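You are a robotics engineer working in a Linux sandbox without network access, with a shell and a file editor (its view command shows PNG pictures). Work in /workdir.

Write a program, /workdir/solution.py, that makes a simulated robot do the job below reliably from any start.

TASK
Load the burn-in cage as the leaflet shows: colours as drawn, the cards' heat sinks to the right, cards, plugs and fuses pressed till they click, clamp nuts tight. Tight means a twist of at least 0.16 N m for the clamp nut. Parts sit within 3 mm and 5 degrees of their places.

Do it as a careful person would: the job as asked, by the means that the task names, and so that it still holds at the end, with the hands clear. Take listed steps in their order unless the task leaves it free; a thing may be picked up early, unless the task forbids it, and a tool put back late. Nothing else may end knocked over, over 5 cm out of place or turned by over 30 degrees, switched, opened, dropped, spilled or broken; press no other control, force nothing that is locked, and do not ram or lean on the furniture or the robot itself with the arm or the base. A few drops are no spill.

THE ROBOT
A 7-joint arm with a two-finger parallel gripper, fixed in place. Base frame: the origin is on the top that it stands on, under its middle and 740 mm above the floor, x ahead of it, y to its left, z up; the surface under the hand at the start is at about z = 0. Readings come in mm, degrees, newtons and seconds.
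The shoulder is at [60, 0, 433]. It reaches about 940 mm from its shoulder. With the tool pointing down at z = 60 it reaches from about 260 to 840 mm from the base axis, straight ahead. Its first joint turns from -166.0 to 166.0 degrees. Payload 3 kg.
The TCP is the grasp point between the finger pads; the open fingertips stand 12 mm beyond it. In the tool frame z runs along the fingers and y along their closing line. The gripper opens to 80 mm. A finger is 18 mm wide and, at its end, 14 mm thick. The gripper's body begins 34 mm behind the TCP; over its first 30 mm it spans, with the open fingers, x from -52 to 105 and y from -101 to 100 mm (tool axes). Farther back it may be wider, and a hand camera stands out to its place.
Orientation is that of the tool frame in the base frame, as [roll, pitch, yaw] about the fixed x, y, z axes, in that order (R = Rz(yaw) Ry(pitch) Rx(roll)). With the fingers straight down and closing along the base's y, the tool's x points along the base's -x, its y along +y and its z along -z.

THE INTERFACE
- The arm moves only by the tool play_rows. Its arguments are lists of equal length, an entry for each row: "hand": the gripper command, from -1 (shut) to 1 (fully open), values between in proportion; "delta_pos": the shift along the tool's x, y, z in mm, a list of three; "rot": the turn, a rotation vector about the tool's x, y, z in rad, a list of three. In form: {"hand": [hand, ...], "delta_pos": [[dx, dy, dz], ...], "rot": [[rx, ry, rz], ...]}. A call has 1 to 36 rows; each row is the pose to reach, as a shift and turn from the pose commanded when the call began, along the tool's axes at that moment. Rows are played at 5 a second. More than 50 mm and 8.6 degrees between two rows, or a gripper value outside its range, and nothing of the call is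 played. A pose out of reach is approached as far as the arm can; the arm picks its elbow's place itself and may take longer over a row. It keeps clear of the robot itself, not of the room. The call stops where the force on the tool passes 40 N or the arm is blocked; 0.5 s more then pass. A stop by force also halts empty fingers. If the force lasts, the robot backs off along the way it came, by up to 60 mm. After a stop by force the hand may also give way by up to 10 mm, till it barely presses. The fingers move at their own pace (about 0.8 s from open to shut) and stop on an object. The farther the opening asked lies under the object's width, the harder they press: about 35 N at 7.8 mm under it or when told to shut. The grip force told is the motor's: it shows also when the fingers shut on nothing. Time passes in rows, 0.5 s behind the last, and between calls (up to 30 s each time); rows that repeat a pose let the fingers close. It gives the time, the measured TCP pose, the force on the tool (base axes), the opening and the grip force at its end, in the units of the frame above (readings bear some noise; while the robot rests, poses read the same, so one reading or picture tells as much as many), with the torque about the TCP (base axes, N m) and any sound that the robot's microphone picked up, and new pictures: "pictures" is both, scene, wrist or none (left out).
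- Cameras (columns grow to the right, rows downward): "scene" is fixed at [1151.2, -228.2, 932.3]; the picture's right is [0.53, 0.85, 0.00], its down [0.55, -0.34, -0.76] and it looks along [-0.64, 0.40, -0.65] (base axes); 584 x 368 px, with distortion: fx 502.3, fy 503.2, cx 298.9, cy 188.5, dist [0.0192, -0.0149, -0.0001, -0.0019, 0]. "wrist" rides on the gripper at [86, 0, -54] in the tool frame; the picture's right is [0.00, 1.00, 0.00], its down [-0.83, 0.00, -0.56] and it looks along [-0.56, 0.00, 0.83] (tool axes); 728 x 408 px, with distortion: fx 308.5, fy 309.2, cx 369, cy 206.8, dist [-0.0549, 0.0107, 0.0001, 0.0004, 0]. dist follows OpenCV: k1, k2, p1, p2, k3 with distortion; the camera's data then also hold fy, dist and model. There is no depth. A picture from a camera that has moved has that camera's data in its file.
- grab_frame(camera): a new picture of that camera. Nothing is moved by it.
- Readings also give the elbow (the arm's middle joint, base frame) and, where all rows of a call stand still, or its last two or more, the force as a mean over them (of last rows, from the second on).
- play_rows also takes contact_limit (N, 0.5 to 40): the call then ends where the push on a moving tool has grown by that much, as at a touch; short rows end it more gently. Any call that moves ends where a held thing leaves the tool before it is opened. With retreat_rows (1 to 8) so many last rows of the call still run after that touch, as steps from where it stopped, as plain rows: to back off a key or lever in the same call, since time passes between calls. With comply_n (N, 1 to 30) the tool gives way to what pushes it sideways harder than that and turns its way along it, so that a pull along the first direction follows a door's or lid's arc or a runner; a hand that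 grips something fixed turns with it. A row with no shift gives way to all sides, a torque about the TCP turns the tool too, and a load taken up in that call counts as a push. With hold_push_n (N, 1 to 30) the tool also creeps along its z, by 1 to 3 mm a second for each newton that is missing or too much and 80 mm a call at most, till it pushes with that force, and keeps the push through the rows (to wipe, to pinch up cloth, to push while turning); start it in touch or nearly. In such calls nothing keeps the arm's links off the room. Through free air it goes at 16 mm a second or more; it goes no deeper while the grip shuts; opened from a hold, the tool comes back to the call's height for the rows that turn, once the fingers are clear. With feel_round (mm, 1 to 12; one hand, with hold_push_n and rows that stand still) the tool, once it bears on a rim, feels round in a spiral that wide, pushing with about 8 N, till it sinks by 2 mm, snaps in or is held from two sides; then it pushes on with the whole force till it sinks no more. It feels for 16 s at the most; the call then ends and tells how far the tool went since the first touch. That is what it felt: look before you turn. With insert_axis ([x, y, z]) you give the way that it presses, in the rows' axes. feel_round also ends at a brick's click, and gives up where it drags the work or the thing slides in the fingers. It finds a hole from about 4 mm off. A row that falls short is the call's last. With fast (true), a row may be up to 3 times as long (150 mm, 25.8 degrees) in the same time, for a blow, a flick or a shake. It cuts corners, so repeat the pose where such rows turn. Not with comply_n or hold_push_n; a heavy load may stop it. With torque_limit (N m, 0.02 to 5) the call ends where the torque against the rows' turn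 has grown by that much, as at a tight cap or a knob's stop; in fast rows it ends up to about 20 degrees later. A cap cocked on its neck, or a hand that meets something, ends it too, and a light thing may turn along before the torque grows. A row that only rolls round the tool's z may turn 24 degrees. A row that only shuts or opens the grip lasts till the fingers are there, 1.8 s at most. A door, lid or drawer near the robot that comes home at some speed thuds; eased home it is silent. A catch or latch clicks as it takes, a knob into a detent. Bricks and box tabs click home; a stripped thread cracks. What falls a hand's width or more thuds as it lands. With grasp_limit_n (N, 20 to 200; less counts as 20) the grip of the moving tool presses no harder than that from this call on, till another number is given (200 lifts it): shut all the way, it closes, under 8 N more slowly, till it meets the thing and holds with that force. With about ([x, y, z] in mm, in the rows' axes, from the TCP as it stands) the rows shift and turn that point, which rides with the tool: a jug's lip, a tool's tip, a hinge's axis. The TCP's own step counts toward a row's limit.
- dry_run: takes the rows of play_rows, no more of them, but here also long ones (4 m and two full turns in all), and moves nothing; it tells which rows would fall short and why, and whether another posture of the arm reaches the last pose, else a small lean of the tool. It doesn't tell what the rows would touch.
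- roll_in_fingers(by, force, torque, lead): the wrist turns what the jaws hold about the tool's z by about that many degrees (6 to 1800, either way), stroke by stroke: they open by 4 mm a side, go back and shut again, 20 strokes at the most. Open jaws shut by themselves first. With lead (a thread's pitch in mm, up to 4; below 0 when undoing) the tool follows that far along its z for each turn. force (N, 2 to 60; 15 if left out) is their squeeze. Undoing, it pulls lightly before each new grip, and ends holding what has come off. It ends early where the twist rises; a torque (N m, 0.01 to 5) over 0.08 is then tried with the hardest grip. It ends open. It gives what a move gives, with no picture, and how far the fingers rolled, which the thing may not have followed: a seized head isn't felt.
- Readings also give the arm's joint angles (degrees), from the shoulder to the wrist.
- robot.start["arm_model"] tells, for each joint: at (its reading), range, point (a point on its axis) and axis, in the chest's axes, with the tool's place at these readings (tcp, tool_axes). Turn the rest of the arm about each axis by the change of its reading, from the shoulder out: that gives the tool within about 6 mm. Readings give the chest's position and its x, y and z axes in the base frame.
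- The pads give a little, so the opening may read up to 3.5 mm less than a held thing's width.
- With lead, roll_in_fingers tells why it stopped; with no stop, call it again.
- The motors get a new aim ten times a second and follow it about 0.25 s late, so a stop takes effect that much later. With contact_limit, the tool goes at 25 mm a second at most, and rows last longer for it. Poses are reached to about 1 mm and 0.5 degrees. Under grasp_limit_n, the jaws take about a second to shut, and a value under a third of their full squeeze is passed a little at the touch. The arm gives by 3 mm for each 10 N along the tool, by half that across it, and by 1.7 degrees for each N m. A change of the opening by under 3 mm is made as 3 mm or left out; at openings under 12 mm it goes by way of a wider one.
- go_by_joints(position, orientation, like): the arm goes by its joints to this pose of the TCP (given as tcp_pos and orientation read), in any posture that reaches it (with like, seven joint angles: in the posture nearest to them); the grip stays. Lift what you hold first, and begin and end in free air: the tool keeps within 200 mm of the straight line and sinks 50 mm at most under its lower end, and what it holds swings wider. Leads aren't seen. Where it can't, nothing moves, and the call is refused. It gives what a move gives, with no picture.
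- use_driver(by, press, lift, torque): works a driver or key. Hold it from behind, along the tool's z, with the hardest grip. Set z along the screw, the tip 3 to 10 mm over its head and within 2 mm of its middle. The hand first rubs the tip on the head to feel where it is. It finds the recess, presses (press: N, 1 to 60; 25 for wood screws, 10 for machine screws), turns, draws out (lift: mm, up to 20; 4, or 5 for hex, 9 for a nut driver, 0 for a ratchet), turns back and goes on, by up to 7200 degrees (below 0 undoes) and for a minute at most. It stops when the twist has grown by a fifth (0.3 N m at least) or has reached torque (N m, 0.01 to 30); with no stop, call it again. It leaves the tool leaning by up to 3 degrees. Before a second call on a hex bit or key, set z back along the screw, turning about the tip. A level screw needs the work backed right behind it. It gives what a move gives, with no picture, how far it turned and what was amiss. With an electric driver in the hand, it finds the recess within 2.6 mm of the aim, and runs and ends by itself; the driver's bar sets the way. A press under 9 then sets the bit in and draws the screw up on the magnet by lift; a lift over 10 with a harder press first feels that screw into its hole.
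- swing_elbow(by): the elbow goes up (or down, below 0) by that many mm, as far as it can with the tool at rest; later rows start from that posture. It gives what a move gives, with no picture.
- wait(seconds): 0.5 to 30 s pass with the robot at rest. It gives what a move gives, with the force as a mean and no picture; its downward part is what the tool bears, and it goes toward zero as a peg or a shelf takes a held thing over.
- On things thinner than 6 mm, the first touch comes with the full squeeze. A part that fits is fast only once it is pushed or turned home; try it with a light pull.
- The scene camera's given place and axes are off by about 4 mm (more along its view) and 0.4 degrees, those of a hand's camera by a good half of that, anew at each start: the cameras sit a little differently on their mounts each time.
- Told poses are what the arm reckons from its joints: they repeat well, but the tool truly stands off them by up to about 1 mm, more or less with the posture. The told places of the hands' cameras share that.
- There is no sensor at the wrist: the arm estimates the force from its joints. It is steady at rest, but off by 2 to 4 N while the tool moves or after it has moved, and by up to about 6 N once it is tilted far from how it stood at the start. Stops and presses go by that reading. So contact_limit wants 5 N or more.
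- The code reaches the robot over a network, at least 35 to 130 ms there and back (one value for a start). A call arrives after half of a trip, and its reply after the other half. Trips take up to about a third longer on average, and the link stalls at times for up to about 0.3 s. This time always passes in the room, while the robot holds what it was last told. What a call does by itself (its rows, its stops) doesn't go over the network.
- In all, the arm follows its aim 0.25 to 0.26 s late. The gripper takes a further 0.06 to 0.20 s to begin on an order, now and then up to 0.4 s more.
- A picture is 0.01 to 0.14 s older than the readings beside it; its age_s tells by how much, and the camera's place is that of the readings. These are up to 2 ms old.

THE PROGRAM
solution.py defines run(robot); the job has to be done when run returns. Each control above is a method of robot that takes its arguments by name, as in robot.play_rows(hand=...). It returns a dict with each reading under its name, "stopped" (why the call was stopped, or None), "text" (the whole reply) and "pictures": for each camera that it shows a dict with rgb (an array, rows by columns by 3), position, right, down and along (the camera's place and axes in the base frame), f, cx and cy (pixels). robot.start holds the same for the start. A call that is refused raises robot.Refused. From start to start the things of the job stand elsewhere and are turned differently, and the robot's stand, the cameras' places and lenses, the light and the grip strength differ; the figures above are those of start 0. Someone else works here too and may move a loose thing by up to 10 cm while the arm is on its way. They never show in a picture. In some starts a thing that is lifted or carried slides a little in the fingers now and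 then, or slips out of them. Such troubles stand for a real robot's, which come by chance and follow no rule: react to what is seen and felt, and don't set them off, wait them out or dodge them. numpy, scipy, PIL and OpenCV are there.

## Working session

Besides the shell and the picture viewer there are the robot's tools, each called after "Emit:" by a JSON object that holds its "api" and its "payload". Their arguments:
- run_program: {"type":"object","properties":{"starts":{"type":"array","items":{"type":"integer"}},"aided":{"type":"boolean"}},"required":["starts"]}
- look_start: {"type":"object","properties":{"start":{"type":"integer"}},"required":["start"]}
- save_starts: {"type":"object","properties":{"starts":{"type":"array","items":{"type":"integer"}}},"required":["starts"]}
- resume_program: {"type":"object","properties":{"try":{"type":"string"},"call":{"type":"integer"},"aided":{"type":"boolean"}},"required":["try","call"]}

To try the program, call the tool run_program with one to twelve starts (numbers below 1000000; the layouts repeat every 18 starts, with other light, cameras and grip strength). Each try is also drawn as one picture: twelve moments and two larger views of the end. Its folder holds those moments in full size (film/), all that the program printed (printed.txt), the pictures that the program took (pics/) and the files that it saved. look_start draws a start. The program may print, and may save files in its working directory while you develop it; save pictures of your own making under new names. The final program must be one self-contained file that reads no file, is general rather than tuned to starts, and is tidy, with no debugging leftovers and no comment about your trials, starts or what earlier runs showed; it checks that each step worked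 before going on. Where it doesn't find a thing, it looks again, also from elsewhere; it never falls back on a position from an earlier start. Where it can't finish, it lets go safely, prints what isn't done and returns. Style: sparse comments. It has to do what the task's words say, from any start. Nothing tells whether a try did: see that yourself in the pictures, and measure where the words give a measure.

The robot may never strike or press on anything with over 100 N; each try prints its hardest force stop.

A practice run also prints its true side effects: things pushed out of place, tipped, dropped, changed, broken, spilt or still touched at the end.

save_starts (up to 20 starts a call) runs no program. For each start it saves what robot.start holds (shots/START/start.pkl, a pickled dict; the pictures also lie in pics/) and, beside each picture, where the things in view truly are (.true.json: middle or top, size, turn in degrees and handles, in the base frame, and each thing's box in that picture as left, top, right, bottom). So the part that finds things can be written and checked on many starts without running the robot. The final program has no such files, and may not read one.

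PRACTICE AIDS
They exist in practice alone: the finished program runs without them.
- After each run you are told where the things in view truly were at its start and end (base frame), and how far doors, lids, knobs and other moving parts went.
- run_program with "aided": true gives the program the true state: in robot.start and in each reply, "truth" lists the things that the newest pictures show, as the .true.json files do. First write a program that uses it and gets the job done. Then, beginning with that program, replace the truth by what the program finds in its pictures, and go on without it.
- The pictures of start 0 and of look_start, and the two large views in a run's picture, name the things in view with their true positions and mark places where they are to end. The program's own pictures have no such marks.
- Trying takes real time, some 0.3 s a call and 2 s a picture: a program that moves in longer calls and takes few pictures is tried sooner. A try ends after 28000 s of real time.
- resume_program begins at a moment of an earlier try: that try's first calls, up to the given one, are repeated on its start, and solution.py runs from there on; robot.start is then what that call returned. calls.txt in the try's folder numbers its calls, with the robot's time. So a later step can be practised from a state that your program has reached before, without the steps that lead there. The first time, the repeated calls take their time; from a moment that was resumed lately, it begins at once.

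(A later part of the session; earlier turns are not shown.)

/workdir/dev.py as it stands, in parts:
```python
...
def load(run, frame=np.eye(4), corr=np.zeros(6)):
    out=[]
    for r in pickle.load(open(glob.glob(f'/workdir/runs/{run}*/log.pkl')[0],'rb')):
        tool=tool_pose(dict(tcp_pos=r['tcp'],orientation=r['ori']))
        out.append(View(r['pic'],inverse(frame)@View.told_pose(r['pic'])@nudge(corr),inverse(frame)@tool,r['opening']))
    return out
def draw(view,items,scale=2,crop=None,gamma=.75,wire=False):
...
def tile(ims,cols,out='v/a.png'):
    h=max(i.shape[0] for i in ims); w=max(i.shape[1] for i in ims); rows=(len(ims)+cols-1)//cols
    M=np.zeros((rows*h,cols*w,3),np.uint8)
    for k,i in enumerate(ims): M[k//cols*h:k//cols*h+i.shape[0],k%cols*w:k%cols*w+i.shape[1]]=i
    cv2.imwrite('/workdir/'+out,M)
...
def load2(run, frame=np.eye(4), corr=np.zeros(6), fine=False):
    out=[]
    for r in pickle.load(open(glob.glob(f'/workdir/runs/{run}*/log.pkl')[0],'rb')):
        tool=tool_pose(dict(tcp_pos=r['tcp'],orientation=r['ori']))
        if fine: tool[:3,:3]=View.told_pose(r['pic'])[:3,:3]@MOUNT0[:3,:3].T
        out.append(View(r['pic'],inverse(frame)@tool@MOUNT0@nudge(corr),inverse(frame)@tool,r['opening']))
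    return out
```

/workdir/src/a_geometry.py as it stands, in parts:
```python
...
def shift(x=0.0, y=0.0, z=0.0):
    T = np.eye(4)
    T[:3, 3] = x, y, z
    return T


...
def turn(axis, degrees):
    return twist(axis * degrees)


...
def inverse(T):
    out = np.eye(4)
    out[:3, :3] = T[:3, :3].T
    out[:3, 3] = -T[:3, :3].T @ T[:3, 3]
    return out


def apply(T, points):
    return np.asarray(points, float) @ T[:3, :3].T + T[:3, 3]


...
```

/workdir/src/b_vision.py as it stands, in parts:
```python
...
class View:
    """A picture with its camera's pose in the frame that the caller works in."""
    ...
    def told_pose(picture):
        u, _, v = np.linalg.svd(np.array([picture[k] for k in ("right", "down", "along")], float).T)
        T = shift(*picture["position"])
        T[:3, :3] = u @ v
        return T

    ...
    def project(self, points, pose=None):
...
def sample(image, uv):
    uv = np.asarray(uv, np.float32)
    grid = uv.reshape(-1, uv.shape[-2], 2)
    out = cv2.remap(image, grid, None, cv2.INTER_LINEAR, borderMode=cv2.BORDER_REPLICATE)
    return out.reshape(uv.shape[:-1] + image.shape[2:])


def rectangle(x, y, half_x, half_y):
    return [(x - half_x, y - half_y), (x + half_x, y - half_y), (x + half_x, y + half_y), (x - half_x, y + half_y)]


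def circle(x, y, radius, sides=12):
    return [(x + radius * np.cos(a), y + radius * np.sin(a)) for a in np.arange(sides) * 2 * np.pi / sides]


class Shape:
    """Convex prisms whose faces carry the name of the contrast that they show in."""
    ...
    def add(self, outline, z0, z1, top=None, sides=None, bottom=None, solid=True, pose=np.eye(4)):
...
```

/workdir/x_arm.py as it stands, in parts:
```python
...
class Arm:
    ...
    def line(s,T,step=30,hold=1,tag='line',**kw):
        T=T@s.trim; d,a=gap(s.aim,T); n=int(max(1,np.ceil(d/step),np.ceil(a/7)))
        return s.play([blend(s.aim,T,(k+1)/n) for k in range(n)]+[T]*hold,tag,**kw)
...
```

```bash
cd /workdir && wc runs/006_start1/printed.txt && cut -c1-420 runs/006_start1/printed.txt | head -150
```

```text
   65  2184 13658 runs/006_start1/printed.txt
want [ 76.    6.8   7.6 158.5  -3.5  14.8  87. ]
travel [-258.    96.2  179.3] err [-0.3 -0.1 -0.7] [-0.1 -0.2 -0.1] time: 2.1; contact_force: [-0.2, -0.8, 0.6]; torque: [-0.02, -0.11, 0.03]; opening: 79.9; grip_force: 0.0; joint angles: [75.2, 6.9, 8.4, 158.5, -4.6, 14.8, 88.1]
grip [-257.9   96.1  180.2] err [-0.2 -0.2  0.2] [-0.1  0.  -0.1] time: 3.5; contact_force: [-0.8, 0.4, 1.2]; mean force: [-0.48, 0.16, 1.15]; torque: [-0.18, -0.15, -0.04]; opening: 26.4; grip_force: 0.0; joint angles: [74.9, 6.8, 8.7, 158.5, -4.0, 14.9, 87.4]
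line [-257.8   96.1   75.1] err [-0.1 -0.2  0.1] [-0.1  0.  -0.1] time: 5.0; contact_force: [-0.9, 0.5, 1.0]; torque: [0.07, -0.12, 0.19]; opening: 26.4; grip_force: 0.2; joint angles: [82.6, 29.2, -0.7, 152.4, -11.5, -1.5, 93.6]
settle [-257.8   96.1   75.2] err [-0.1 -0.2  0.2] [-0.1  0.  -0.1] time: 5.9; contact_force: [-0.9, 0.5, 1.0]; torque: [0.06, -0.11, 0.19]; opening: 26.4; grip_force: 0.2; joint angles: [82.6, 29.2, -0.7, 152.4, -11.5, -1.5, 93.6]
settle [-257.6   96.5   74.7] err [ 0.1  0.2 -0.3] [-0.1  0.  -0.1] time: 6.9; contact_force: [-0.9, 0.8, -0.3]; torque: [-0.05, -0.12, 0.19]; opening: 26.4; grip_force: 0.0; joint angles: [82.6, 29.4, -0.7, 152.2, -11.5, -1.5, 93.6]
line [-257.3   96.8   59.9] err [ 0.4  0.5 -0.1] [-0.1  0.  -0.1] time: 8.3; contact_force: [-1.0, 0.3, 1.3]; torque: [-0.09, -0.16, 0.18]; opening: 26.4; grip_force: 0.1; joint angles: [83.3, 32.5, -1.3, 150.9, -11.2, -3.4, 93.5]
settle [-258.3   95.7   59.8] err [-0.6 -0.6 -0.2] [ 0.2 -0.2  0.2] time: 9.2; contact_force: [-0.9, 1.5, 1.5]; torque: [-0.2, -0.13, 0.06]; opening: 26.4; grip_force: 0.0; joint angles: [84.1, 32.5, -1.8, 151.3, -11.3, -4.1, 93.5]
grip [-258.2   95.7   59.8] err [-0.5 -0.6 -0.2] [ 0.2 -0.3  0.2] time: 10.3; contact_force: [1.2, -1.3, 2.8]; mean force: [-0.96, 1.42, 1.51]; torque: [-0.02, 0.27, -0.02]; opening: 11.6; grip_force: 32.5; joint angles: [84.2, 32.5, -1.9, 151.3, -11.2, -4.1, 93.6]
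line [-258.2   95.7  199.8] err [-0.5 -0.6 -0.2] [ 0.2 -0.2  0.2] time: 12.2; contact_force: [-2.3, 0.8, -1.1]; torque: [-0.08, -0.31, -0.12]; opening: 11.6; grip_force: 32.9; joint angles: [74.5, 2.6, 9.7, 159.2, -1.9, 18.0, 85.8]
want [ 47.5   5.3  -3.6 154.8   1.   19.9  43. ]
travel [ -0.1  -4.8 199.8] err [-0.1  0.2 -0.2] [ 0.1  0.  -0. ] time: 14.7; contact_force: [-1.7, -0.6, -1.7]; torque: [0.0, -0.18, 0.05]; opening: 11.6; grip_force: 32.5; joint angles: [49.5, 5.4, -5.4, 154.8, 1.7, 19.9, 42.5]
line [  0.2  -5.  112.5] err [0.2 0.  0.5] [ 0.1  0.  -0. ] time: 16.7; contact_force: [-1.7, 0.2, -1.3]; torque: [-0.07, -0.26, -0.05]; opening: 11.6; grip_force: 33.1; joint angles: [44.7, 22.6, -0.5, 151.4, 2.5, 5.9, 41.7]
settle [  0.3  -5.2 111.9] err [ 0.3 -0.2 -0.1] [-0.  0. -0.] time: 17.7; contact_force: [-1.3, 1.3, -1.9]; torque: [-0.17, -0.23, -0.04]; opening: 11.6; grip_force: 32.9; joint angles: [44.7, 22.8, -0.5, 151.4, 2.5, 5.9, 41.7]
settle [ -0.4  -4.4 111.2] err [-0.4  0.6 -0.8] [-0.  0. -0.] time: 18.6; contact_force: [-2.0, 1.8, -1.5]; torque: [-0.24, -0.3, -0.01]; opening: 11.6; grip_force: 33.1; joint angles: [44.8, 22.9, -0.5, 151.3, 2.6, 5.8, 41.9]
line [-0.7 -4.7 94.9] err [-0.7  0.3 -0.1] [ 0.1  0.  -0. ] time: 21.2; contact_force: [-0.9, 0.3, -1.1]; torque: [-0.16, -0.12, 0.15]; opening: 11.6; grip_force: 32.9; joint angles: [44.6, 26.2, -0.2, 150.3, 2.7, 3.5, 41.7]
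line [ 0.1 -4.6 83.9] err [0. 0. 0.] [0. 0. 0.] time: 23.6; contact_force: [1.5, 1.2, -1.4]; torque: [-0.15, -0.02, 0.02]; opening: 11.6; grip_force: 32.9; joint angles: [44.5, 28.5, -0.2, 149.4, 2.7, 2.1, 41.6]; stopped in row 8: the force on the tool changed by as much as was asked; the commanded pose now lies on the row's line, as far along as the tool got
grip [ 0.2 -4.6 83.8] err [ 0.1  0.  -0.1] [0. 0. 0.] time: 24.6; contact_force: [1.0, 1.4, -0.1]; mean force: [1.03, 1.33, -0.23]; torque: [-0.18, -0.05, 0.04]; opening: 25.7; grip_force: 0.2; joint angles: [44.5, 28.5, -0.2, 149.4, 2.7, 2.0, 41.6]
line [ -0.6  -5.4 200.1] err [-0.6 -0.4  0.1] [ 0.1  0.  -0. ] time: 26.1; contact_force: [-1.4, 1.3, 1.2]; torque: [-0.1, -0.2, -0.04]; opening: 25.7; grip_force: 0.0; joint angles: [46.2, 5.2, -2.4, 155.0, 0.7, 19.7, 43.2]
   TRUE card guide [ 0.4 -4.5 57. ] 0.0 0 [32.0, 82.0]
   TRUE card guide [-257.6  152.5   33. ] 180.0 0 [8.0, 58.0]
want [ 81.   12.6   3.7 148.4  -2.5  19.   87. ]
travel [-257.3  152.   179.6] err [ 0.4 -0.3 -0.4] [ 0.1  0.  -0. ] time: 28.8; contact_force: [0.9, 0.7, 0.8]; torque: [-0.1, 0.0, 0.16]; opening: 25.7; grip_force: 0.1; joint angles: [79.4, 12.7, 5.1, 148.5, -3.5, 18.9, 87.7]
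grip [-257.2  152.   179.6] err [ 0.5 -0.3 -0.4] [ 0.1  0.  -0. ] time: 30.2; contact_force: [0.9, 0.8, 0.8]; mean force: [0.88, 0.76, 0.84]; torque: [-0.11, -0.01, 0.17]; opening: 25.7; grip_force: 0.1; joint angles: [79.4, 12.7, 5.1, 148.5, -3.5, 18.9, 87.7]
line [-257.6  152.    74.6] err [ 0.1 -0.3 -0.4] [-0.  0. -0.] time: 31.8; contact_force: [-1.6, 0.1, -0.4]; torque: [-0.06, -0.29, 0.08]; opening: 25.7; grip_force: 0.0; joint angles: [82.8, 32.0, 1.0, 143.1, -6.9, 4.9, 90.5]
settle [-257.5  152.    74.8] err [ 0.2 -0.3 -0.2] [ 0.1  0.  -0. ] time: 32.7; contact_force: [-1.6, 0.0, -0.3]; torque: [-0.05, -0.3, 0.08]; opening: 25.7; grip_force: 0.0; joint angles: [82.8, 32.0, 1.0, 143.1, -6.9, 4.9, 90.5]
settle [-257.6  152.2   75.7] err [ 0.1 -0.1  0.7] [ 0.1  0.  -0. ] time: 33.7; contact_force: [-1.2, 1.0, 0.1]; torque: [-0.16, -0.23, 0.04]; opening: 25.7; grip_force: 0.0; joint angles: [82.7, 31.8, 1.1, 143.2, -6.8, 5.0, 90.5]
line [-257.7  152.4   60.7] err [-0.   0.1  0.7] [ 0.1  0.  -0. ] time: 35.1; contact_force: [-0.6, 0.5, -0.1]; torque: [-0.04, -0.14, 0.12]; opening: 25.7; grip_force: 0.1; joint angles: [83.2, 34.7, 0.6, 141.9, -6.8, 3.4, 90.6]
settle [-257.7  152.4   60.2] err [-0.   0.1  0.2] [ 0.1  0.  -0. ] time: 36.0; contact_force: [-0.5, 1.5, 0.1]; torque: [-0.14, -0.11, 0.08]; opening: 25.7; grip_force: 0.1; joint angles: [83.2, 34.8, 0.6, 141.9, -6.8, 3.3, 90.6]
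grip [-257.7  152.4   60.2] err [-0.   0.1  0.2] [ 0.1 -0.1  0. ] time: 37.2; contact_force: [-0.5, 0.9, -0.3]; mean force: [-0.67, 1.33, 0.31]; torque: [-0.04, -0.11, 0.11]; opening: 11.6; grip_force: 32.9; joint angles: [83.3, 34.8, 0.6, 141.9, -6.8, 3.3, 90.6]
line [-257.9  151.9  199.4] err [-0.2 -0.4 -0.6] [-0.   0.  -0.1] time: 39.0; contact_force: [-3.1, -0.6, -0.9]; torque: [-0.06, -0.41, 0.03]; opening: 11.6; grip_force: 32.6; joint angles: [79.1, 9.2, 5.7, 148.8, -2.5, 22.0, 87.0]
want [ 54.3  12.5  -3.  143.3   1.6  24.2  50. ]
travel [ -0.6  79.9 200.1] err [-0.6  0.9  0.1] [ 0.   0.1 -0.1] time: 41.4; contact_force: [-1.4, 2.1, -1.3]; torque: [-0.22, -0.22, 0.05]; opening: 11.6; grip_force: 33.6; joint angles: [54.3, 12.6, -2.8, 143.2, 1.7, 24.3, 50.1]
line [  0.3  79.2 111.7] err [ 0.3  0.2 -0.3] [ 0.   0.1 -0.1] time: 43.4; contact_force: [-0.6, 1.4, -1.3]; torque: [-0.18, -0.15, -0.04]; opening: 11.6; grip_force: 33.3; joint angles: [52.9, 27.3, -1.2, 140.2, 3.1, 12.5, 48.9]
settle [  0.3  79.  112.1] err [0.3 0.  0.1] [ 0.   0.1 -0.1] time: 44.4; contact_force: [-0.7, 1.8, -2.0]; torque: [-0.25, -0.14, -0.05]; opening: 11.6; grip_force: 33.2; joint angles: [52.9, 27.2, -1.3, 140.3, 3.1, 12.6, 48.9]
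settle [  0.3  79.1 112.1] err [0.3 0.1 0.1] [ 0.   0.1 -0.1] time: 45.3; contact_force: [-0.6, 1.7, -2.0]; torque: [-0.25, -0.13, -0.06]; opening: 11.6; grip_force: 32.6; joint angles: [52.9, 27.2, -1.3, 140.3, 3.1, 12.6, 48.9]
line [-0.2 79.  95.7] err [-0.2  0.   0.7] [ 0.   0.1 -0.1] time: 47.9; contact_force: [-0.8, 0.3, -0.2]; torque: [-0.13, -0.21, 0.11]; opening: 11.6; grip_force: 33.0; joint angles: [52.7, 30.1, -1.0, 139.3, 3.3, 10.7, 48.8]
line [-0.2 78.9 84. ] err [-0.2 -0.1  2. ] [0.  0.  0.3] time: 50.1; contact_force: [-0.8, 0.1, 5.5]; torque: [-0.07, 0.09, 0.22]; opening: 11.6; grip_force: 32.7; joint angles: [52.6, 32.2, -0.9, 138.5, 3.2, 9.3, 48.5]
grip [-0.4 78.9 84.2] err [-0.4 -0.1  2.2] [-0.   0.1  0.3] time: 51.4; contact_force: [-1.8, 1.7, 0.6]; mean force: [-1.29, 1.59, 0.47]; torque: [-0.19, -0.27, 0.18]; opening: 25.7; grip_force: 0.1; joint angles: [52.6, 32.1, -0.9, 138.6, 3.2, 9.4, 48.5]
line [ -0.9  78.6 200.3] err [-0.9 -0.4  0.3] [-0.   0.1  0.3] time: 53.0; contact_force: [-1.5, 0.1, 0.0]; torque: [-0.11, -0.26, 0.09]; opening: 25.7; grip_force: 0.0; joint angles: [53.9, 12.4, -2.5, 143.5, 1.5, 24.2, 49.8]
   TRUE card guide [ 0.4 -4.5 57. ] 0.0 0 [32.0, 82.0]
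   TRUE card guide [ 0.4 79.5 57. ] -180.0 0 [32.0, 82.0]
want [ 67.3  -4.5   1.  168.9   0.3  15.6 -22. ]
travel [-172.6   18.3  200.8] err [0.1 0.  0.8] [ 0.2 -0.1 -0.1] time: 55.5; contact_force: [-0.4, -0.1, 0.7]; torque: [0.06, -0.02, 0.04]; opening: 25.7; grip_force: 0.0; joint angles: [62.6, -4.7, 6.1, 169.0, 1.9, 15.5, -23.1]
grip [-172.4   18.3  200.6] err [0.3 0.  0.6] [ 0.2 -0.  -0.2] time: 56.3; contact_force: [-0.4, 0.0, 0.8]; mean force: [-0.42, -0.02, 0.8]; torque: [0.05, -0.01, 0.03]; opening: 25.7; grip_force: 0.1; joint angles: [62.6, -4.7, 6.1, 169.0, 2.0, 15.5, -23.1]
line [-172.5   18.2  110.1] err [ 0.2 -0.1  0.1] [ 0.2 -0.1 -0.2] time: 57.6; contact_force: [-0.5, 1.2, 0.7]; torque: [-0.22, -0.13, 0.07]; opening: 25.7; grip_force: 0.1; joint angles: [68.1, 18.9, -0.1, 164.6, -0.8, -3.7, -21.0]
settle [-172.4   18.1  110. ] err [ 0.3 -0.2  0. ] [-0.2  0.3  0.3] time: 58.6; contact_force: [-0.3, 0.5, 1.0]; torque: [-0.15, -0.1, 0.03]; opening: 25.7; grip_force: 0.0; joint angles: [67.4, 18.8, 0.3, 164.3, -1.2, -2.9, -21.4]
settle [-173.6   18.9  110.1] err [-0.9  0.6  0.1] [ 0.2 -0.1 -0.2] time: 59.5; contact_force: [-0.2, 0.1, -0.2]; torque: [-0.08, -0.03, -0.01]; opening: 25.7; grip_force: 0.0; joint angles: [68.3, 19.0, -0.1, 164.5, -0.8, -3.7, -20.9]
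line [-173.2   17.4   86.5] err [0. 0. 0.] [0. 0. 0.] time: 61.6; contact_force: [-0.3, 1.2, 1.1]; torque: [-0.21, -0.13, 0.2]; opening: 25.7; grip_force: 0.0; joint angles: [69.1, 25.1, -0.7, 162.8, -0.5, -8.4, -20.6]; stopped in row 6: the force on the tool changed by as much as was asked; the commanded pose now lies on the row's line, as far along as the tool got
settle [-172.5   17.1   86.5] err [ 0.2 -1.2  0.5] [ 0.1 -0.4 -0.3] time: 62.5; contact_force: [-5.1, -6.0, 5.3]; torque: [0.18, -0.52, -0.17]; opening: 25.7; grip_force: 0.0; joint angles: [69.2, 25.0, -1.0, 162.8, -0.7, -7.9, -20.8]
grip [-172.7   17.4   86.8] err [-0.  -0.9  0.8] [ 0.2  0.1 -0.5] time: 63.5; contact_force: [-4.2, -5.7, 3.8]; mean force: [-3.85, -6.34, 5.0]; torque: [0.43, 0.28, -0.35]; opening: 11.6; grip_force: 32.9; joint angles: [67.6, 24.9, 0.1, 162.7, -1.0, -7.7, -20.8]
line [-172.1   19.3  129.4] err [ 0.6  1.  -0.6] [-0.4  0.6  0.2] time: 65.3; contact_force: [-0.5, 0.0, 0.8]; torque: [-0.07, -0.21, 0.02]; opening: 11.2; grip_force: 33.2; joint angles: [65.2, 13.8, 2.1, 165.4, -1.7, 1.4, -21.2]
line [-172.    19.   229.7] err [ 0.7  0.7 -0.3] [-0.4  0.7  0.2] time: 66.8; contact_force: [-0.2, -0.1, 0.3]; torque: [0.02, -0.13, -0.03]; opening: 11.2; grip_force: 33.5; joint angles: [65.4, -11.5, 3.2, 168.5, 2.8, 23.6, -24.4]
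want [ 62.8  -2.9  -6.5 158.5  -0.8  24.4 -33. ]
travel [-79.4  36.7 230.7] err [ 0.6 -0.3  0.7] [ 0.   0.2 -0.1] time: 67.9; contact_force: [-0.6, 0.8, 0.3]; torque: [-0.28, -0.18, 0.01]; opening: 11.2; grip_force: 33.2; joint angles: [58.8, -2.9, -2.5, 158.4, 0.1, 24.6, -33.6]
line [-80.   36.2 156.5] err [ 0.  -0.8  0.5] [ 0.1  0.2 -0.1] time: 69.2; contact_force: [-0.9, -0.5, -0.6]; torque: [0.0, -0.14, 0.1]; opening: 11.2; grip_force: 32.6; joint angles: [62.5, 12.1, -4.8, 157.1, 6.1, 11.0, -38.1]
settle [-80.3  37.7 156.3] err [-0.3  0.7  0.3] [-0.3 -0.2 -0.1] time: 70.2; contact_force: [-0.8, -0.3, -0.3]; torque: [0.01, -0.17, 0.07]; opening: 11.2; grip_force: 33.3; joint angles: [63.7, 12.2, -5.8, 156.9, 4.8, 11.1, -36.6]
settle [-79.5  37.  155.5] err [ 0.5  0.  -0.5] [0.1 0.2 0.4] time: 71.1; contact_force: [-2.2, -0.7, 0.4]; torque: [0.01, -0.26, 0.02]; opening: 11.2; grip_force: 33.2; joint angles: [62.3, 12.3, -4.6, 156.9, 6.1, 11.0, -38.6]
line [-79.2  37.2 134.2] err [ 0.8  0.2 -0.8] [0.1 0.1 0.4] time: 74.1; contact_force: [-0.1, 1.6, 0.5]; torque: [-0.17, -0.09, 0.09]; opening: 11.2; grip_force: 32.4; joint angles: [60.7, 16.9, -2.8, 155.8, 7.3, 7.4, -39.5]
line [-79.1  37.4 115.6] err [0. 0. 0.] [0. 0. 0.] time: 77.2; contact_force: [-0.8, 0.7, -0.2]; torque: [-0.03, -0.29, 0.05]; opening: 11.2; grip_force: 33.0; joint angles: [59.6, 20.9, -1.4, 154.8, 7.8, 4.2, -39.8]; stopped in row 12: the force on the tool changed by as much as was asked; the commanded pose now lies on the row's line, as far along as the tool got
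line [-77.8  37.2 110.9] err [0. 0. 0.] [0. 0. 0.] time: 81.2; contact_force: [2.2, 3.1, -0.1]; torque: [-0.09, 0.28, -0.01]; opening: 11.2; grip_force: 33.3; joint angles: [57.1, 21.9, 0.5, 154.1, 8.1, 4.3, -40.3]; heard: snap; stopped in row 17: the force on the tool changed by as much as was asked; the commanded pose now lies on the row's line, as far along as the tool got
grip [-75.1  36.9 111.3] err [ 2.7 -0.3  0.4] [ 0.1 -0.4 -0.2] time: 82.1; contact_force: [12.0, 0.7, 0.9]; mean force: [8.53, 1.35, 0.1]; torque: [-0.15, -0.03, 0.04]; opening: 17.2; grip_force: 0.1; joint angles: [57.6, 21.8, -0.2, 154.1, 7.9, 4.1, -40.1]
line [-82.8  36.  199.4] err [-2.8 -1.  -0.6] [-0.1 -0.9  0. ] time: 83.5; contact_force: [-0.6, 1.6, -1.2]; torque: [-0.12, -0.07, 0.14]; opening: 19.1; grip_force: 0.1; joint angles: [65.0, 2.8, -8.1, 158.9, -1.5, 17.9, -31.7]
   TRUE red driver card [-244.6   18.5   50. ] 0.0 1 [10.0, 90.0]
   TRUE red driver card [-77.6  38.5  74. ] 0.0 2 [34.0, 114.0]
```

View /workdir/runs/006_start1/film.png

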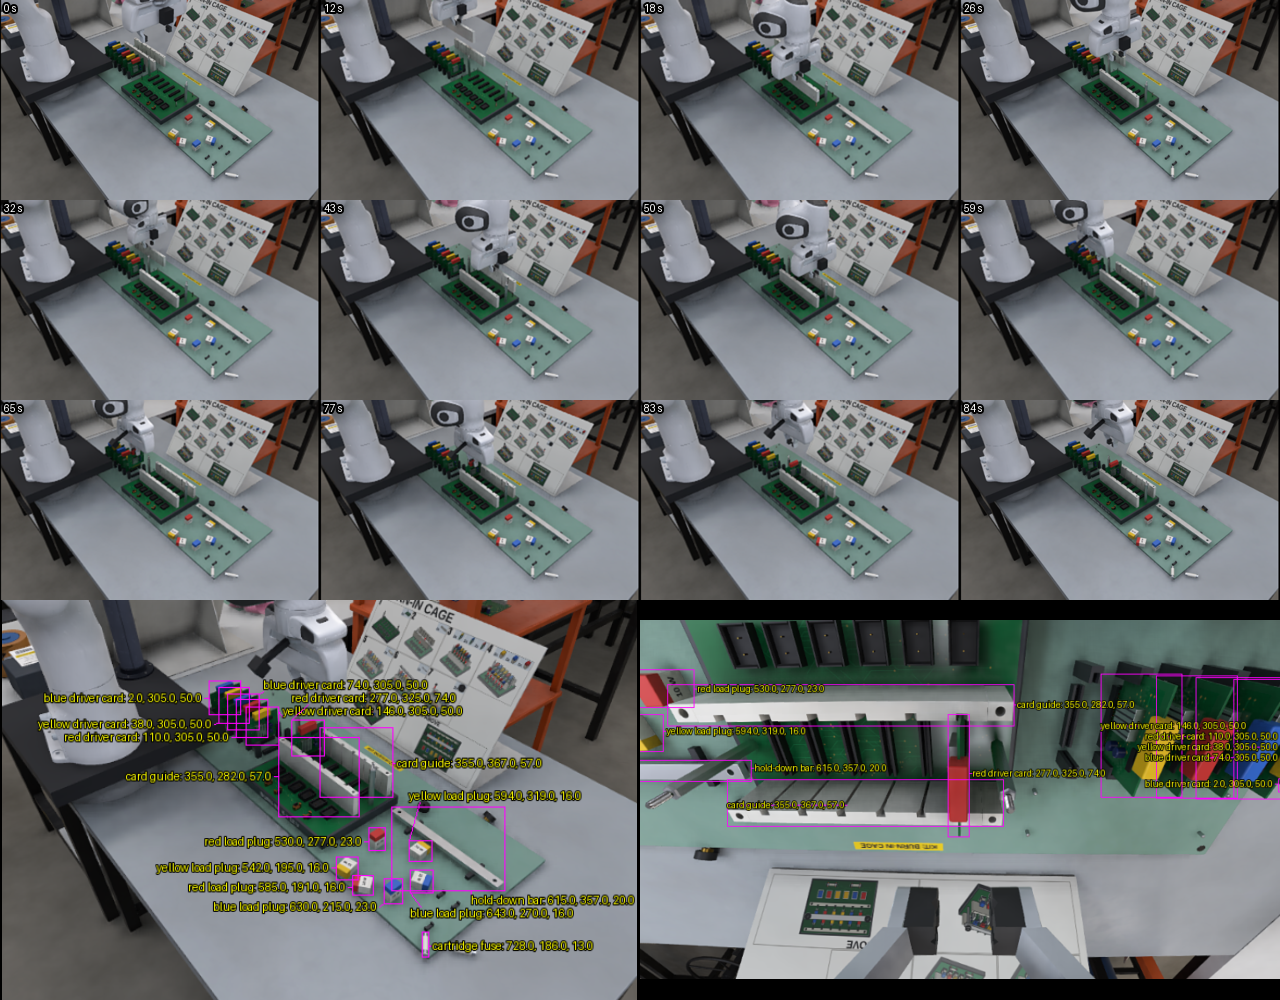

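```bash
cd /workdir && ls runs/006_start1 runs/006_start1/film && cat runs/006_start1/calls.txt | head -70; python3 -c "
import pickle
s=pickle.load(open('shots/0/start.pkl','rb'))
print(s.keys()); print(s['text']); print(s['arm_model'])
"; grep -h -o 'stopped.*' runs/*/printed.txt | sort | uniq -c; grep -h -i -o '.\{60\}short.\{200\}' runs/*/printed.txt | head
```

```text
runs/006_start1:
calls.txt
film
film.png
log.pkl
pics
printed.txt
solution.py

runs/006_start1/film:
00_0s.png
01_12s.png
02_18s.png
03_26s.png
04_32s.png
05_43s.png
06_50s.png
07_59s.png
08_65s.png
09_77s.png
10_83s.png
11_84s.png
1 2.1 s go_by_joints
2 3.5 s play_rows
3 5.0 s play_rows
4 5.9 s play_rows
5 6.9 s play_rows
6 6.9 s grab_frame
7 8.3 s play_rows
8 9.2 s play_rows
9 10.3 s play_rows
10 10.4 s grab_frame
11 12.2 s play_rows
12 14.7 s go_by_joints
13 16.7 s play_rows
14 17.7 s play_rows
15 18.6 s play_rows
16 18.7 s grab_frame
17 21.2 s play_rows
18 23.6 s play_rows
19 24.6 s play_rows
20 26.1 s play_rows
21 26.1 s grab_frame
22 26.2 s grab_frame
23 28.8 s go_by_joints
24 30.2 s play_rows
25 31.8 s play_rows
26 32.7 s play_rows
27 33.7 s play_rows
28 33.7 s grab_frame
29 35.1 s play_rows
30 36.0 s play_rows
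31 37.2 s play_rows
32 37.2 s grab_frame
33 39.0 s play_rows
34 41.4 s go_by_joints
35 43.4 s play_rows
36 44.4 s play_rows
37 45.3 s play_rows
38 45.4 s grab_frame
39 47.9 s play_rows
40 50.1 s play_rows
41 51.4 s play_rows
42 53.0 s play_rows
43 53.0 s grab_frame
44 53.1 s grab_frame
45 55.5 s go_by_joints
46 56.3 s play_rows
47 57.6 s play_rows
48 58.6 s play_rows
49 59.5 s play_rows
50 59.5 s grab_frame
51 61.6 s play_rows
52 62.5 s play_rows
53 63.5 s play_rows
54 63.5 s grab_frame
55 65.3 s play_rows
56 66.8 s play_rows
57 67.9 s go_by_joints
58 69.2 s play_rows
59 70.2 s play_rows
60 71.1 s play_rows
61 71.2 s grab_frame
62 74.1 s play_rows
63 77.2 s play_rows
64 81.2 s play_rows
65 82.1 s play_rows
66 83.5 s play_rows
67 83.5 s grab_frame
68 83.6 s grab_frame
dict_keys(['stopped', 'text', 'time', 'tcp_pos', 'orientation', 'contact_force', 'torque', 'opening', 'grip_force', 'joint angles', 'elbow', 'chest position', 'chest axes', 'pictures', 'arm_model'])
time: 0.0
tcp_pos: [122.0, 507.0, 309.4]
orientation: [-180.0, 0.0, 180.0]
contact_force: [0.0, 0.0, 0.0]
torque: [0.0, 0.0, 0.0]
opening: 80.1
grip_force: 0.1
joint angles: [82.1, 3.6, 1.0, 133.8, -0.1, 42.7, 83.1]
elbow: [72.9, 101.0, 743.0]
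chest position: [-0.1, 0.1, 432.9]
chest axes: [[1.0, 0.0, 0.0], [0.0, 1.0, 0.0], [0.0, 0.0, 1.0]]
{'at': [82.05, 3.6, 0.99, 133.79, -0.09, 42.65, 83.14], 'range': [[-164.0, 164.0], [-99.0, 99.0], [-164.0, 164.0], [6.0, 174.0], [-164.0, 164.0], [-33.0, 179.0], [-209.0, 119.0]], 'point': [[60.0, 0.0, 0.0], [60.0, 0.0, 0.0], [62.7, 19.7, 315.4], [72.7, 101.4, 310.2], [111.3, 419.7, 83.5], [111.3, 419.7, 83.5], [121.9, 507.0, -23.6]], 'axis': [[0.0, 0.0, 1.0], [-0.9904, 0.1382, 0.0], [0.0087, 0.0622, 0.998], [-0.9926, 0.1212, 0.0011], [0.0813, 0.6721, -0.736], [-0.9928, 0.12, 0.0], [-0.0001, -0.0007, -1.0]], 'slides': [False, False, False, False, False, False, False], 'tcp': [121.9, 507.0, -123.6], 'tool_axes': [[-1.0, 0.0006, 0.0001], [0.0006, 1.0, -0.0007], [-0.0001, -0.0007, -1.0]]}
      1 stopped in row 12: the force on the tool changed by as much as was asked; the commanded pose now lies on the row's line, as far along as the tool got
      1 stopped in row 17: the force on the tool changed by as much as was asked; the commanded pose now lies on the row's line, as far along as the tool got
      1 stopped in row 5: the force on the tool passed its limit at 40 N (the readings are from after the stop); the commanded pose is now the measured one
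      1 stopped in row 6: the force on the tool changed by as much as was asked; the commanded pose now lies on the row's line, as far along as the tool got
      1 stopped in row 6: the force on the tool passed its limit at 40 N (the readings are from after the stop); the commanded pose is now the measured one
      1 stopped in row 8: the force on the tool changed by as much as was asked; the commanded pose now lies on the row's line, as far along as the tool got
      1 stopped', 'text', 'time', 'tcp_pos', 'orientation', 'contact_force', 'torque', 'opening', 'grip_force', 'joint angles', 'elbow', "joints allow a turn about the tool's z of", 'chest position', 'chest axes', 'truth', 'pictures'])
```

```bash
cd /workdir && df -h . | tail -1; ls runs/005_start0/pics | head -80 | tr '\n' ' '; python3 - <<'E'
from dev import *
V=load2('005')
ims=[V[k].rgb[...,::-1].astype(np.uint8) for k in (20,21,22,23,24,25)]
tile(ims,2)
E
```

```text
/dev/vda        252G  1.5G   80G   2% /
000_scene.json 000_scene.png 000_wrist.json 000_wrist.png 005_wrist.json 005_wrist.png 010_wrist.json 010_wrist.png 015_wrist.json 015_wrist.png 020_wrist.json 020_wrist.png 027_wrist.json 027_wrist.png 035_wrist.json 035_wrist.png 042_wrist.json 042_wrist.png 047_wrist.json 047_wrist.png 055_wrist.json 055_wrist.png 062_wrist.json 062_wrist.png 067_wrist.json 067_wrist.png 075_wrist.json 075_wrist.png 083_wrist.json 083_wrist.png 087_wrist.json 087_wrist.png 092_wrist.json 092_wrist.png 097_wrist.json 097_wrist.png 102_wrist.json 102_wrist.png 106_wrist.json 106_wrist.png 111_wrist.json 111_wrist.png 116_wrist.json 116_wrist.png 120_wrist.json 120_wrist.png 125_wrist.json 125_wrist.png 129_wrist.json 129_wrist.png 134_wrist.json 134_wrist.png 138_wrist.json 138_wrist.png 143_wrist.json 143_wrist.png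 148_wrist.json 148_wrist.png 152_wrist.json 152_wrist.png 157_wrist.json 157_wrist.png 
```

View /workdir/v/a.png

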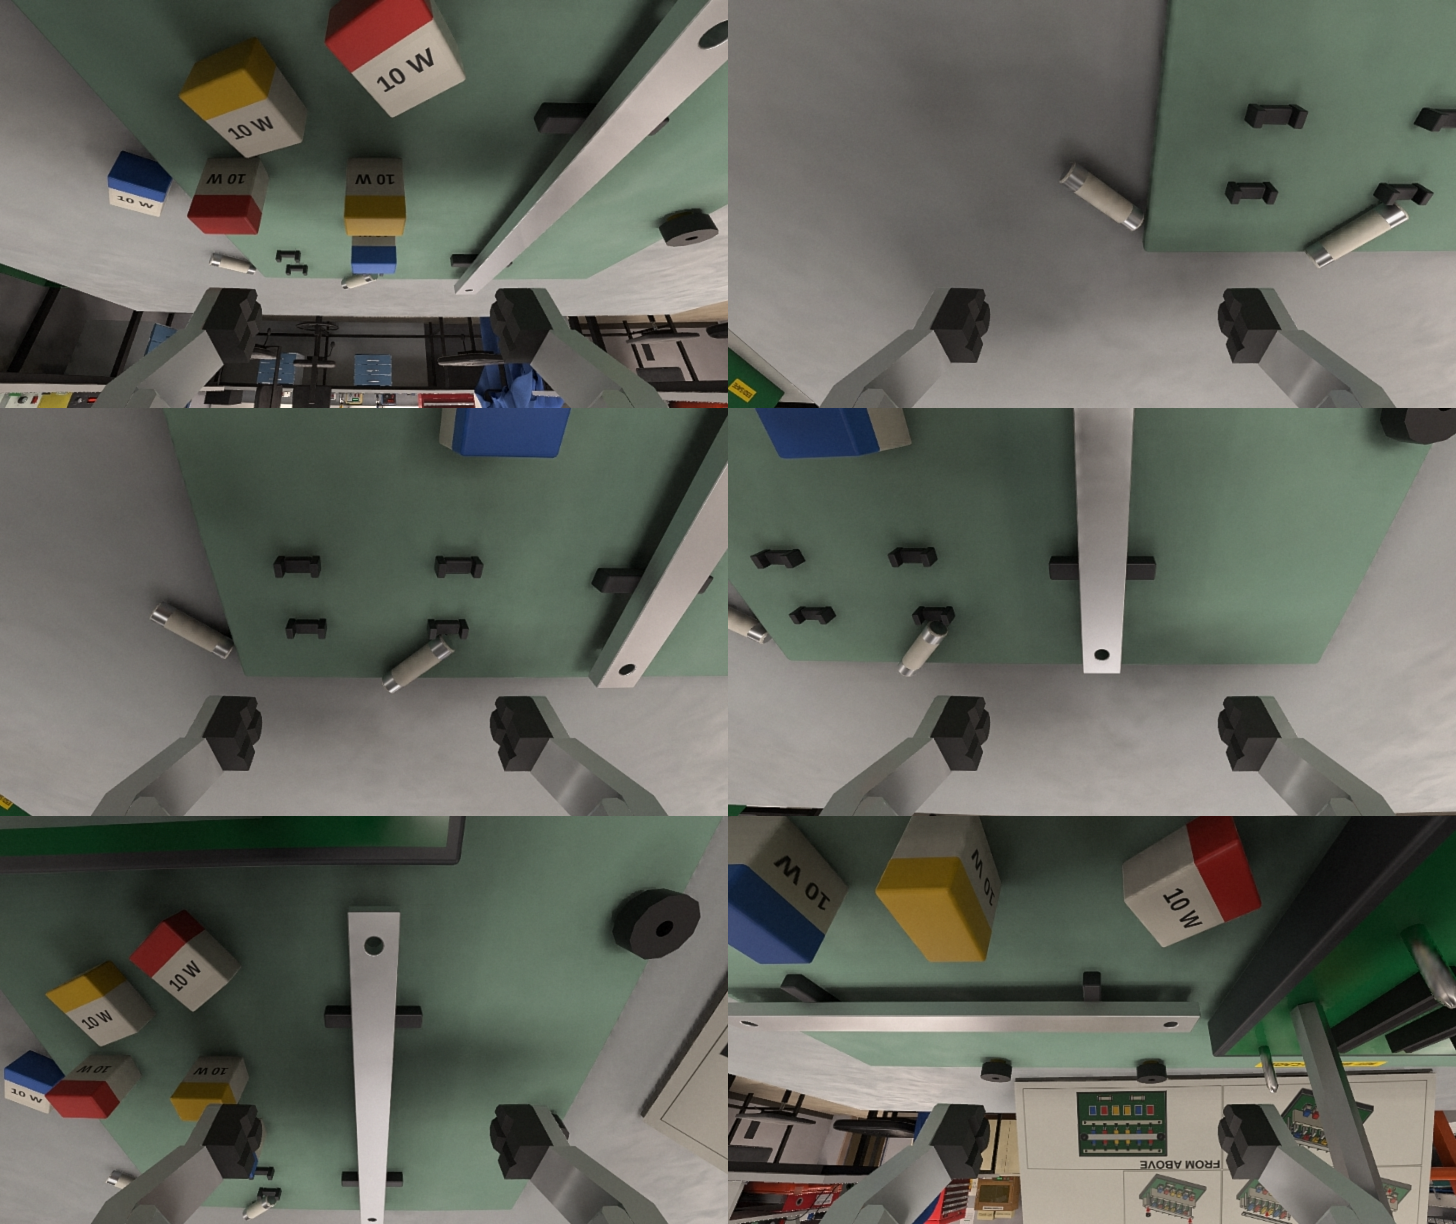

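```bash
cd /workdir && cat m1.py m3.py | head -60; python3 - <<'E'
from dev import *
kits=pickle.load(open('kits.pkl','rb'))
ims=[]
for s in (0,1,2,14,9,11):
    st=pickle.load(open(f'shots/{s}/start.pkl','rb')); p=st['pictures']['scene']
    K=kits[s]; v=View(p,inverse(K)@View.told_pose(p))
    sh=Shape().add(rectangle(0,40,390,150),0,8,solid=False)
    L=shift(64.5,231,0)@turn(Z,3.8)@turn(X,60)
    sh.add(rectangle(0,148.5,210,148.5),-2,0,solid=False,pose=L)
    sh.add(rectangle(-27,47,178,172),68,100,solid=False,pose=inverse(K))
    sh.add(circle(-155,165,30),100,500,solid=False,pose=inverse(K))
    ims.append(draw(v,[(sh,sh.corners)],1.3,wire=True))
    print(s,st['chest position'],st['arm_model']['point'][0],st['tcp_pos'],st['orientation'],p['position'])
tile(ims,2)
E
```

```text
from dev import *
S=Shape().add(rectangle(0,0,123,93),8,31).add(rectangle(0,0,120,90),30,32.4,top='green')
for k in range(6):
    x=(k-2.5)*32
    S.add(rectangle(x,-40,10.4,14.4),32.4,41.3,'dark','dark').add(rectangle(x,37,4.5,26.9),32.4,41.3,'dark','dark')
for x in(-108,108): S.add(circle(x,37,6,6),32,130)
for fine in (False,True):
    V=load2('005',shift(254,287,0),fine=fine)[:14]; del V[10]
    state=lambda x:(apply(shift(*x[6:9])@turn(Z,x[9]),S.corners),[v.pose@nudge(x[:6]) for v in V])
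    x,sh=fit(S,V,state,[3,3,3,1,1,1,3,3,3,1],[14,10,8,6,4,3,2,2])
    print(x,sh); c,eyes=state(x); Y_=[]
    print((MOUNT0@nudge(x[:6]))[:3,3])
    for v,e in zip(V,eyes):
        v.pose=e
        y,sh=fit(S,[v],lambda y:(apply(nudge(y),c),[v.pose]),[2,2,2,.01,.01,1],[3,2,2]); Y_.append(y)
    print(np.std(Y_,0))
    if not fine:
        from m2 import shapefit
        T=[View(dict(rgb=v.rgb,f=v.focal[0],fy=v.focal[1],cx=v.centre[0],cy=v.centre[1],dist=v.dist),MOUNT0@nudge(x[:6])) for v in V[:6]]
        print(T[0].pose[:3,3])
        v=T[0]
        for n,uv in dict(tip_out=(222.6,288),tip_in=(255,289),top_out=(202.5,329),top_in=(233,329),far_out=(223,362),far_in=(248,362)).items():
            d=v.pose[:3,:3]@np.r_[cv2.undistortPoints(np.array([[uv]],float),np.array([[v.focal[0],0,v.centre[0]],[0,v.focal[1],v.centre[1]],[0,0,1]]),v.dist).ravel(),1]
            xx=-8.7 if 'far' in n else 8.7
            print(n,v.pose[:3,3]+d*(xx-v.pose[0,3])/d[0])
from dev import *
from m2 import shapefit
def pads(x,yi,yo,z0,z1,xb=-9,half=40):
    s=Shape()
    for e in(-1,1): s.add(rectangle((x+xb)/2,e*(half+(yi+yo)/2),(x-xb)/2,(yo-yi)/2),z0,z1,'dark','dark','dark')
    return s
ims=[]
for s in (0,1,3,5,9,14):
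    d=pickle.load(open(f'shots/{s}/start.pkl','rb')); tool=tool_pose(d)
    v=View(d['pictures']['wrist'],inverse(tool)@View.told_pose(d['pictures']['wrist']))
    print(s,v.pose[:3,3],rotation_of(v.pose))
    ims.append(draw(v,[],5,(180,275,280,375),gamma=.6))
tile(ims,3)
0 [-0.1, 0.1, 432.9] [60.0, 0.0, 0.0] [122.0, 507.0, 309.4] [-180.0, 0.0, 180.0] [1151.2 -228.2  932.3]
1 [0.0, -0.3, 432.9] [60.0, 0.0, 0.0] [432.6, 219.7, 336.6] [-180.0, 0.0, 179.9] [ 995.3 -225.4  713.9]
2 [-0.1, -0.1, 432.9] [60.0, 0.0, 0.0] [274.5, 400.4, 323.0] [180.0, 0.0, -179.9] [916.7 873.2 858.5]
14 [-0.0, 0.1, 433.0] [60.0, 0.0, 0.0] [454.8, 168.9, 292.8] [-180.0, 0.0, -180.0] [-228.4  776.1 1159.5]
9 [-0.3, 0.1, 432.9] [60.0, 0.0, 0.0] [536.4, 51.0, 309.9] [-180.0, 0.1, -180.0] [1170.9 -457.6  786.5]
11 [0.2, -0.1, 433.0] [60.0, 0.0, 0.0] [453.2, 130.1, 342.8] [180.0, 0.0, -180.0] [ 590.  -776.1  713.4]
```

View /workdir/v/a.png

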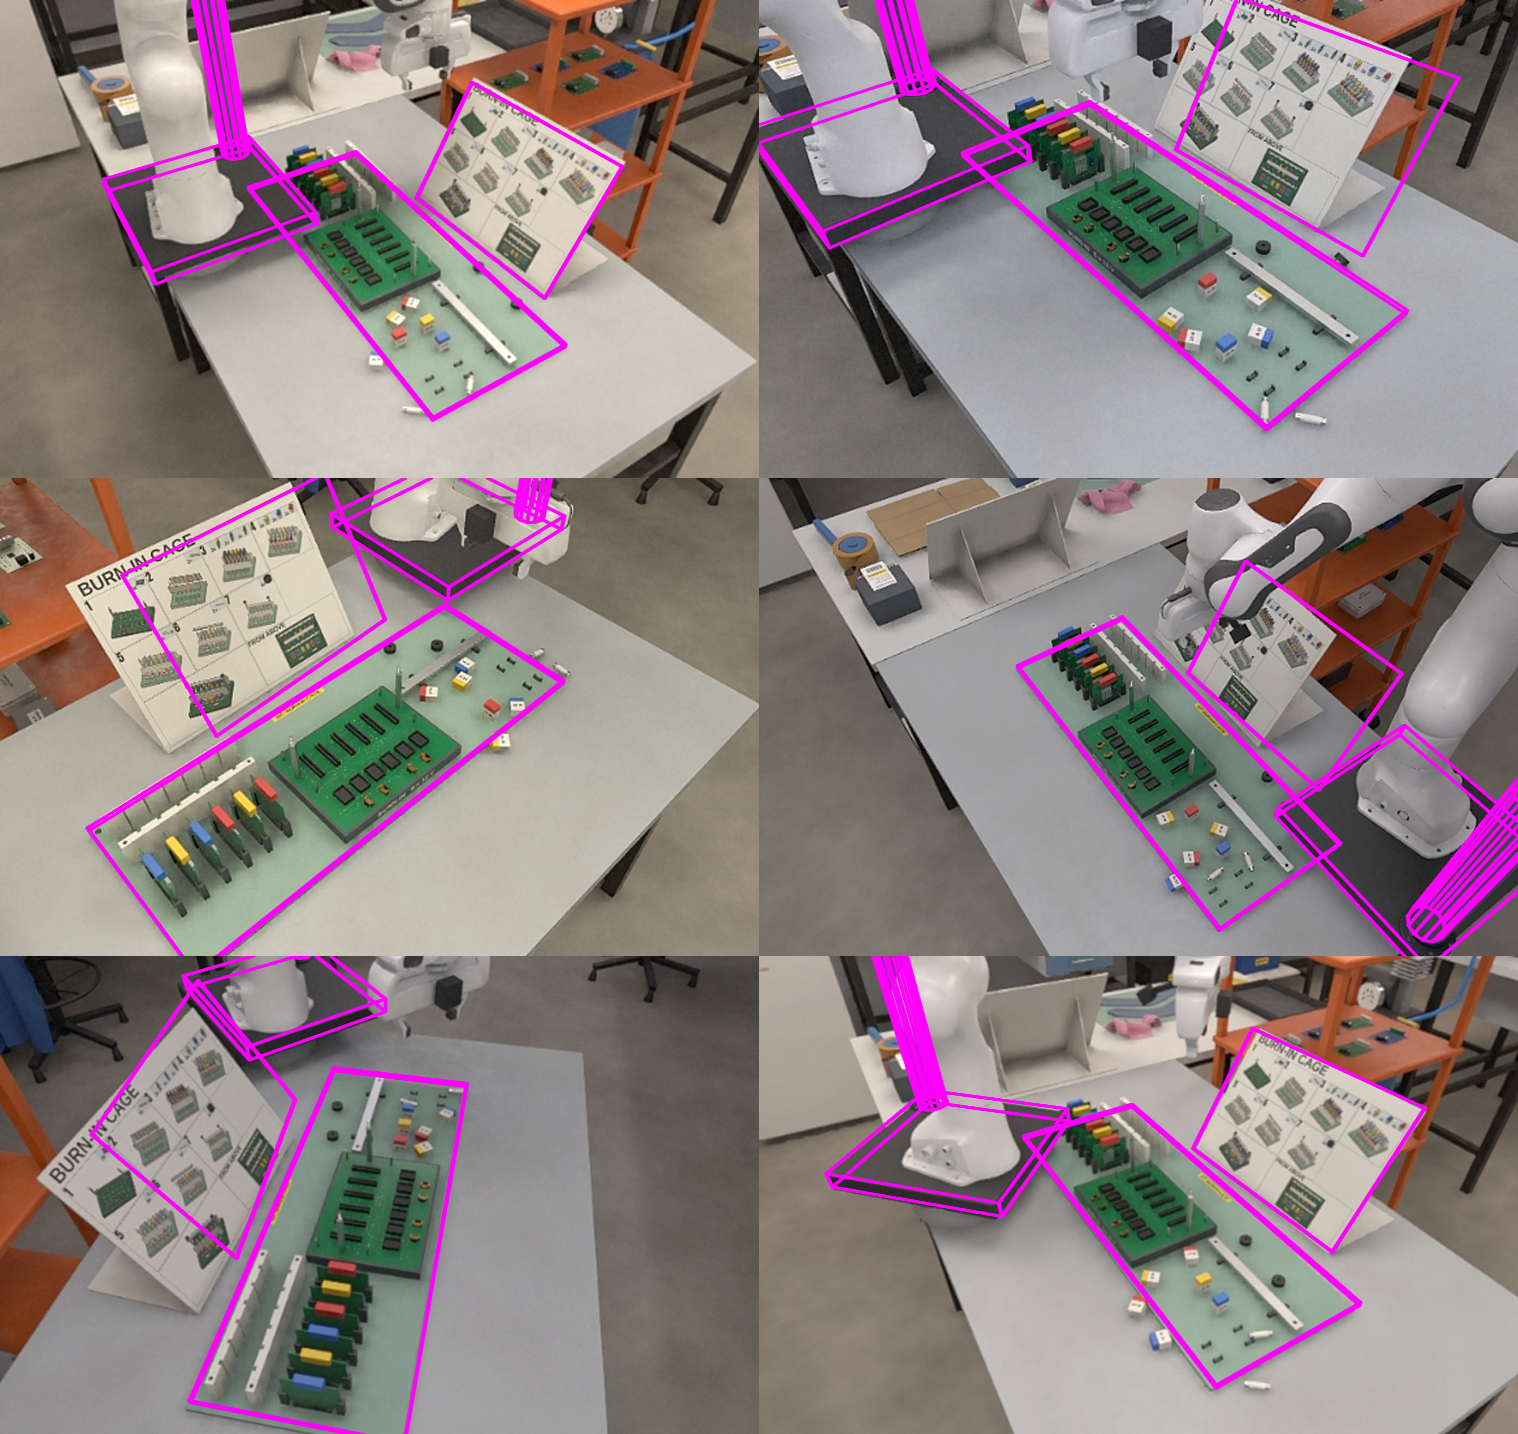

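```bash
cd /workdir && python3 - <<'E'
from dev import *
corr=np.array([-1.61,2.05,-1.37,-.19,-.33,-.12]); K=shift(254.69,286.45)@turn(Z,.15)
W=load2('003',K,corr)
L=shift(64.5,231,0)@turn(Z,3.8)@turn(X,60)
ims=[]
for k,(x0,x1,y0,y1,st) in ((3,(30,180,-10,110,.2)),(1,(-230,230,-10,310,.6)),(4,(-230,230,-10,310,.6)),(2,(30,180,-10,110,.2))):
    gx,gy=np.meshgrid(np.arange(x0,x1,st),np.arange(y1,y0,-st))
    P=apply(L,np.stack([gx,gy,0*gx],-1))
    im=sample(W[k].rgb,W[k].project(P))[...,::-1].astype(np.uint8).copy()
    step=10 if st<.5 else 50
    for x in range(-250,250,step):
        u=int((x-x0)/st); cv2.line(im,(u,0),(u,8),(255,0,255)); cv2.putText(im,str(x),(u-8,20),0,.35,(255,0,255))
    for y in range(0,320,step):
        u=int((y1-y)/st); cv2.line(im,(0,u),(8,u),(255,0,255)); cv2.putText(im,str(y),(10,u+4),0,.35,(255,0,255))
    ims.append(im)
tile(ims,2)
E
```

```text
(no output)
```

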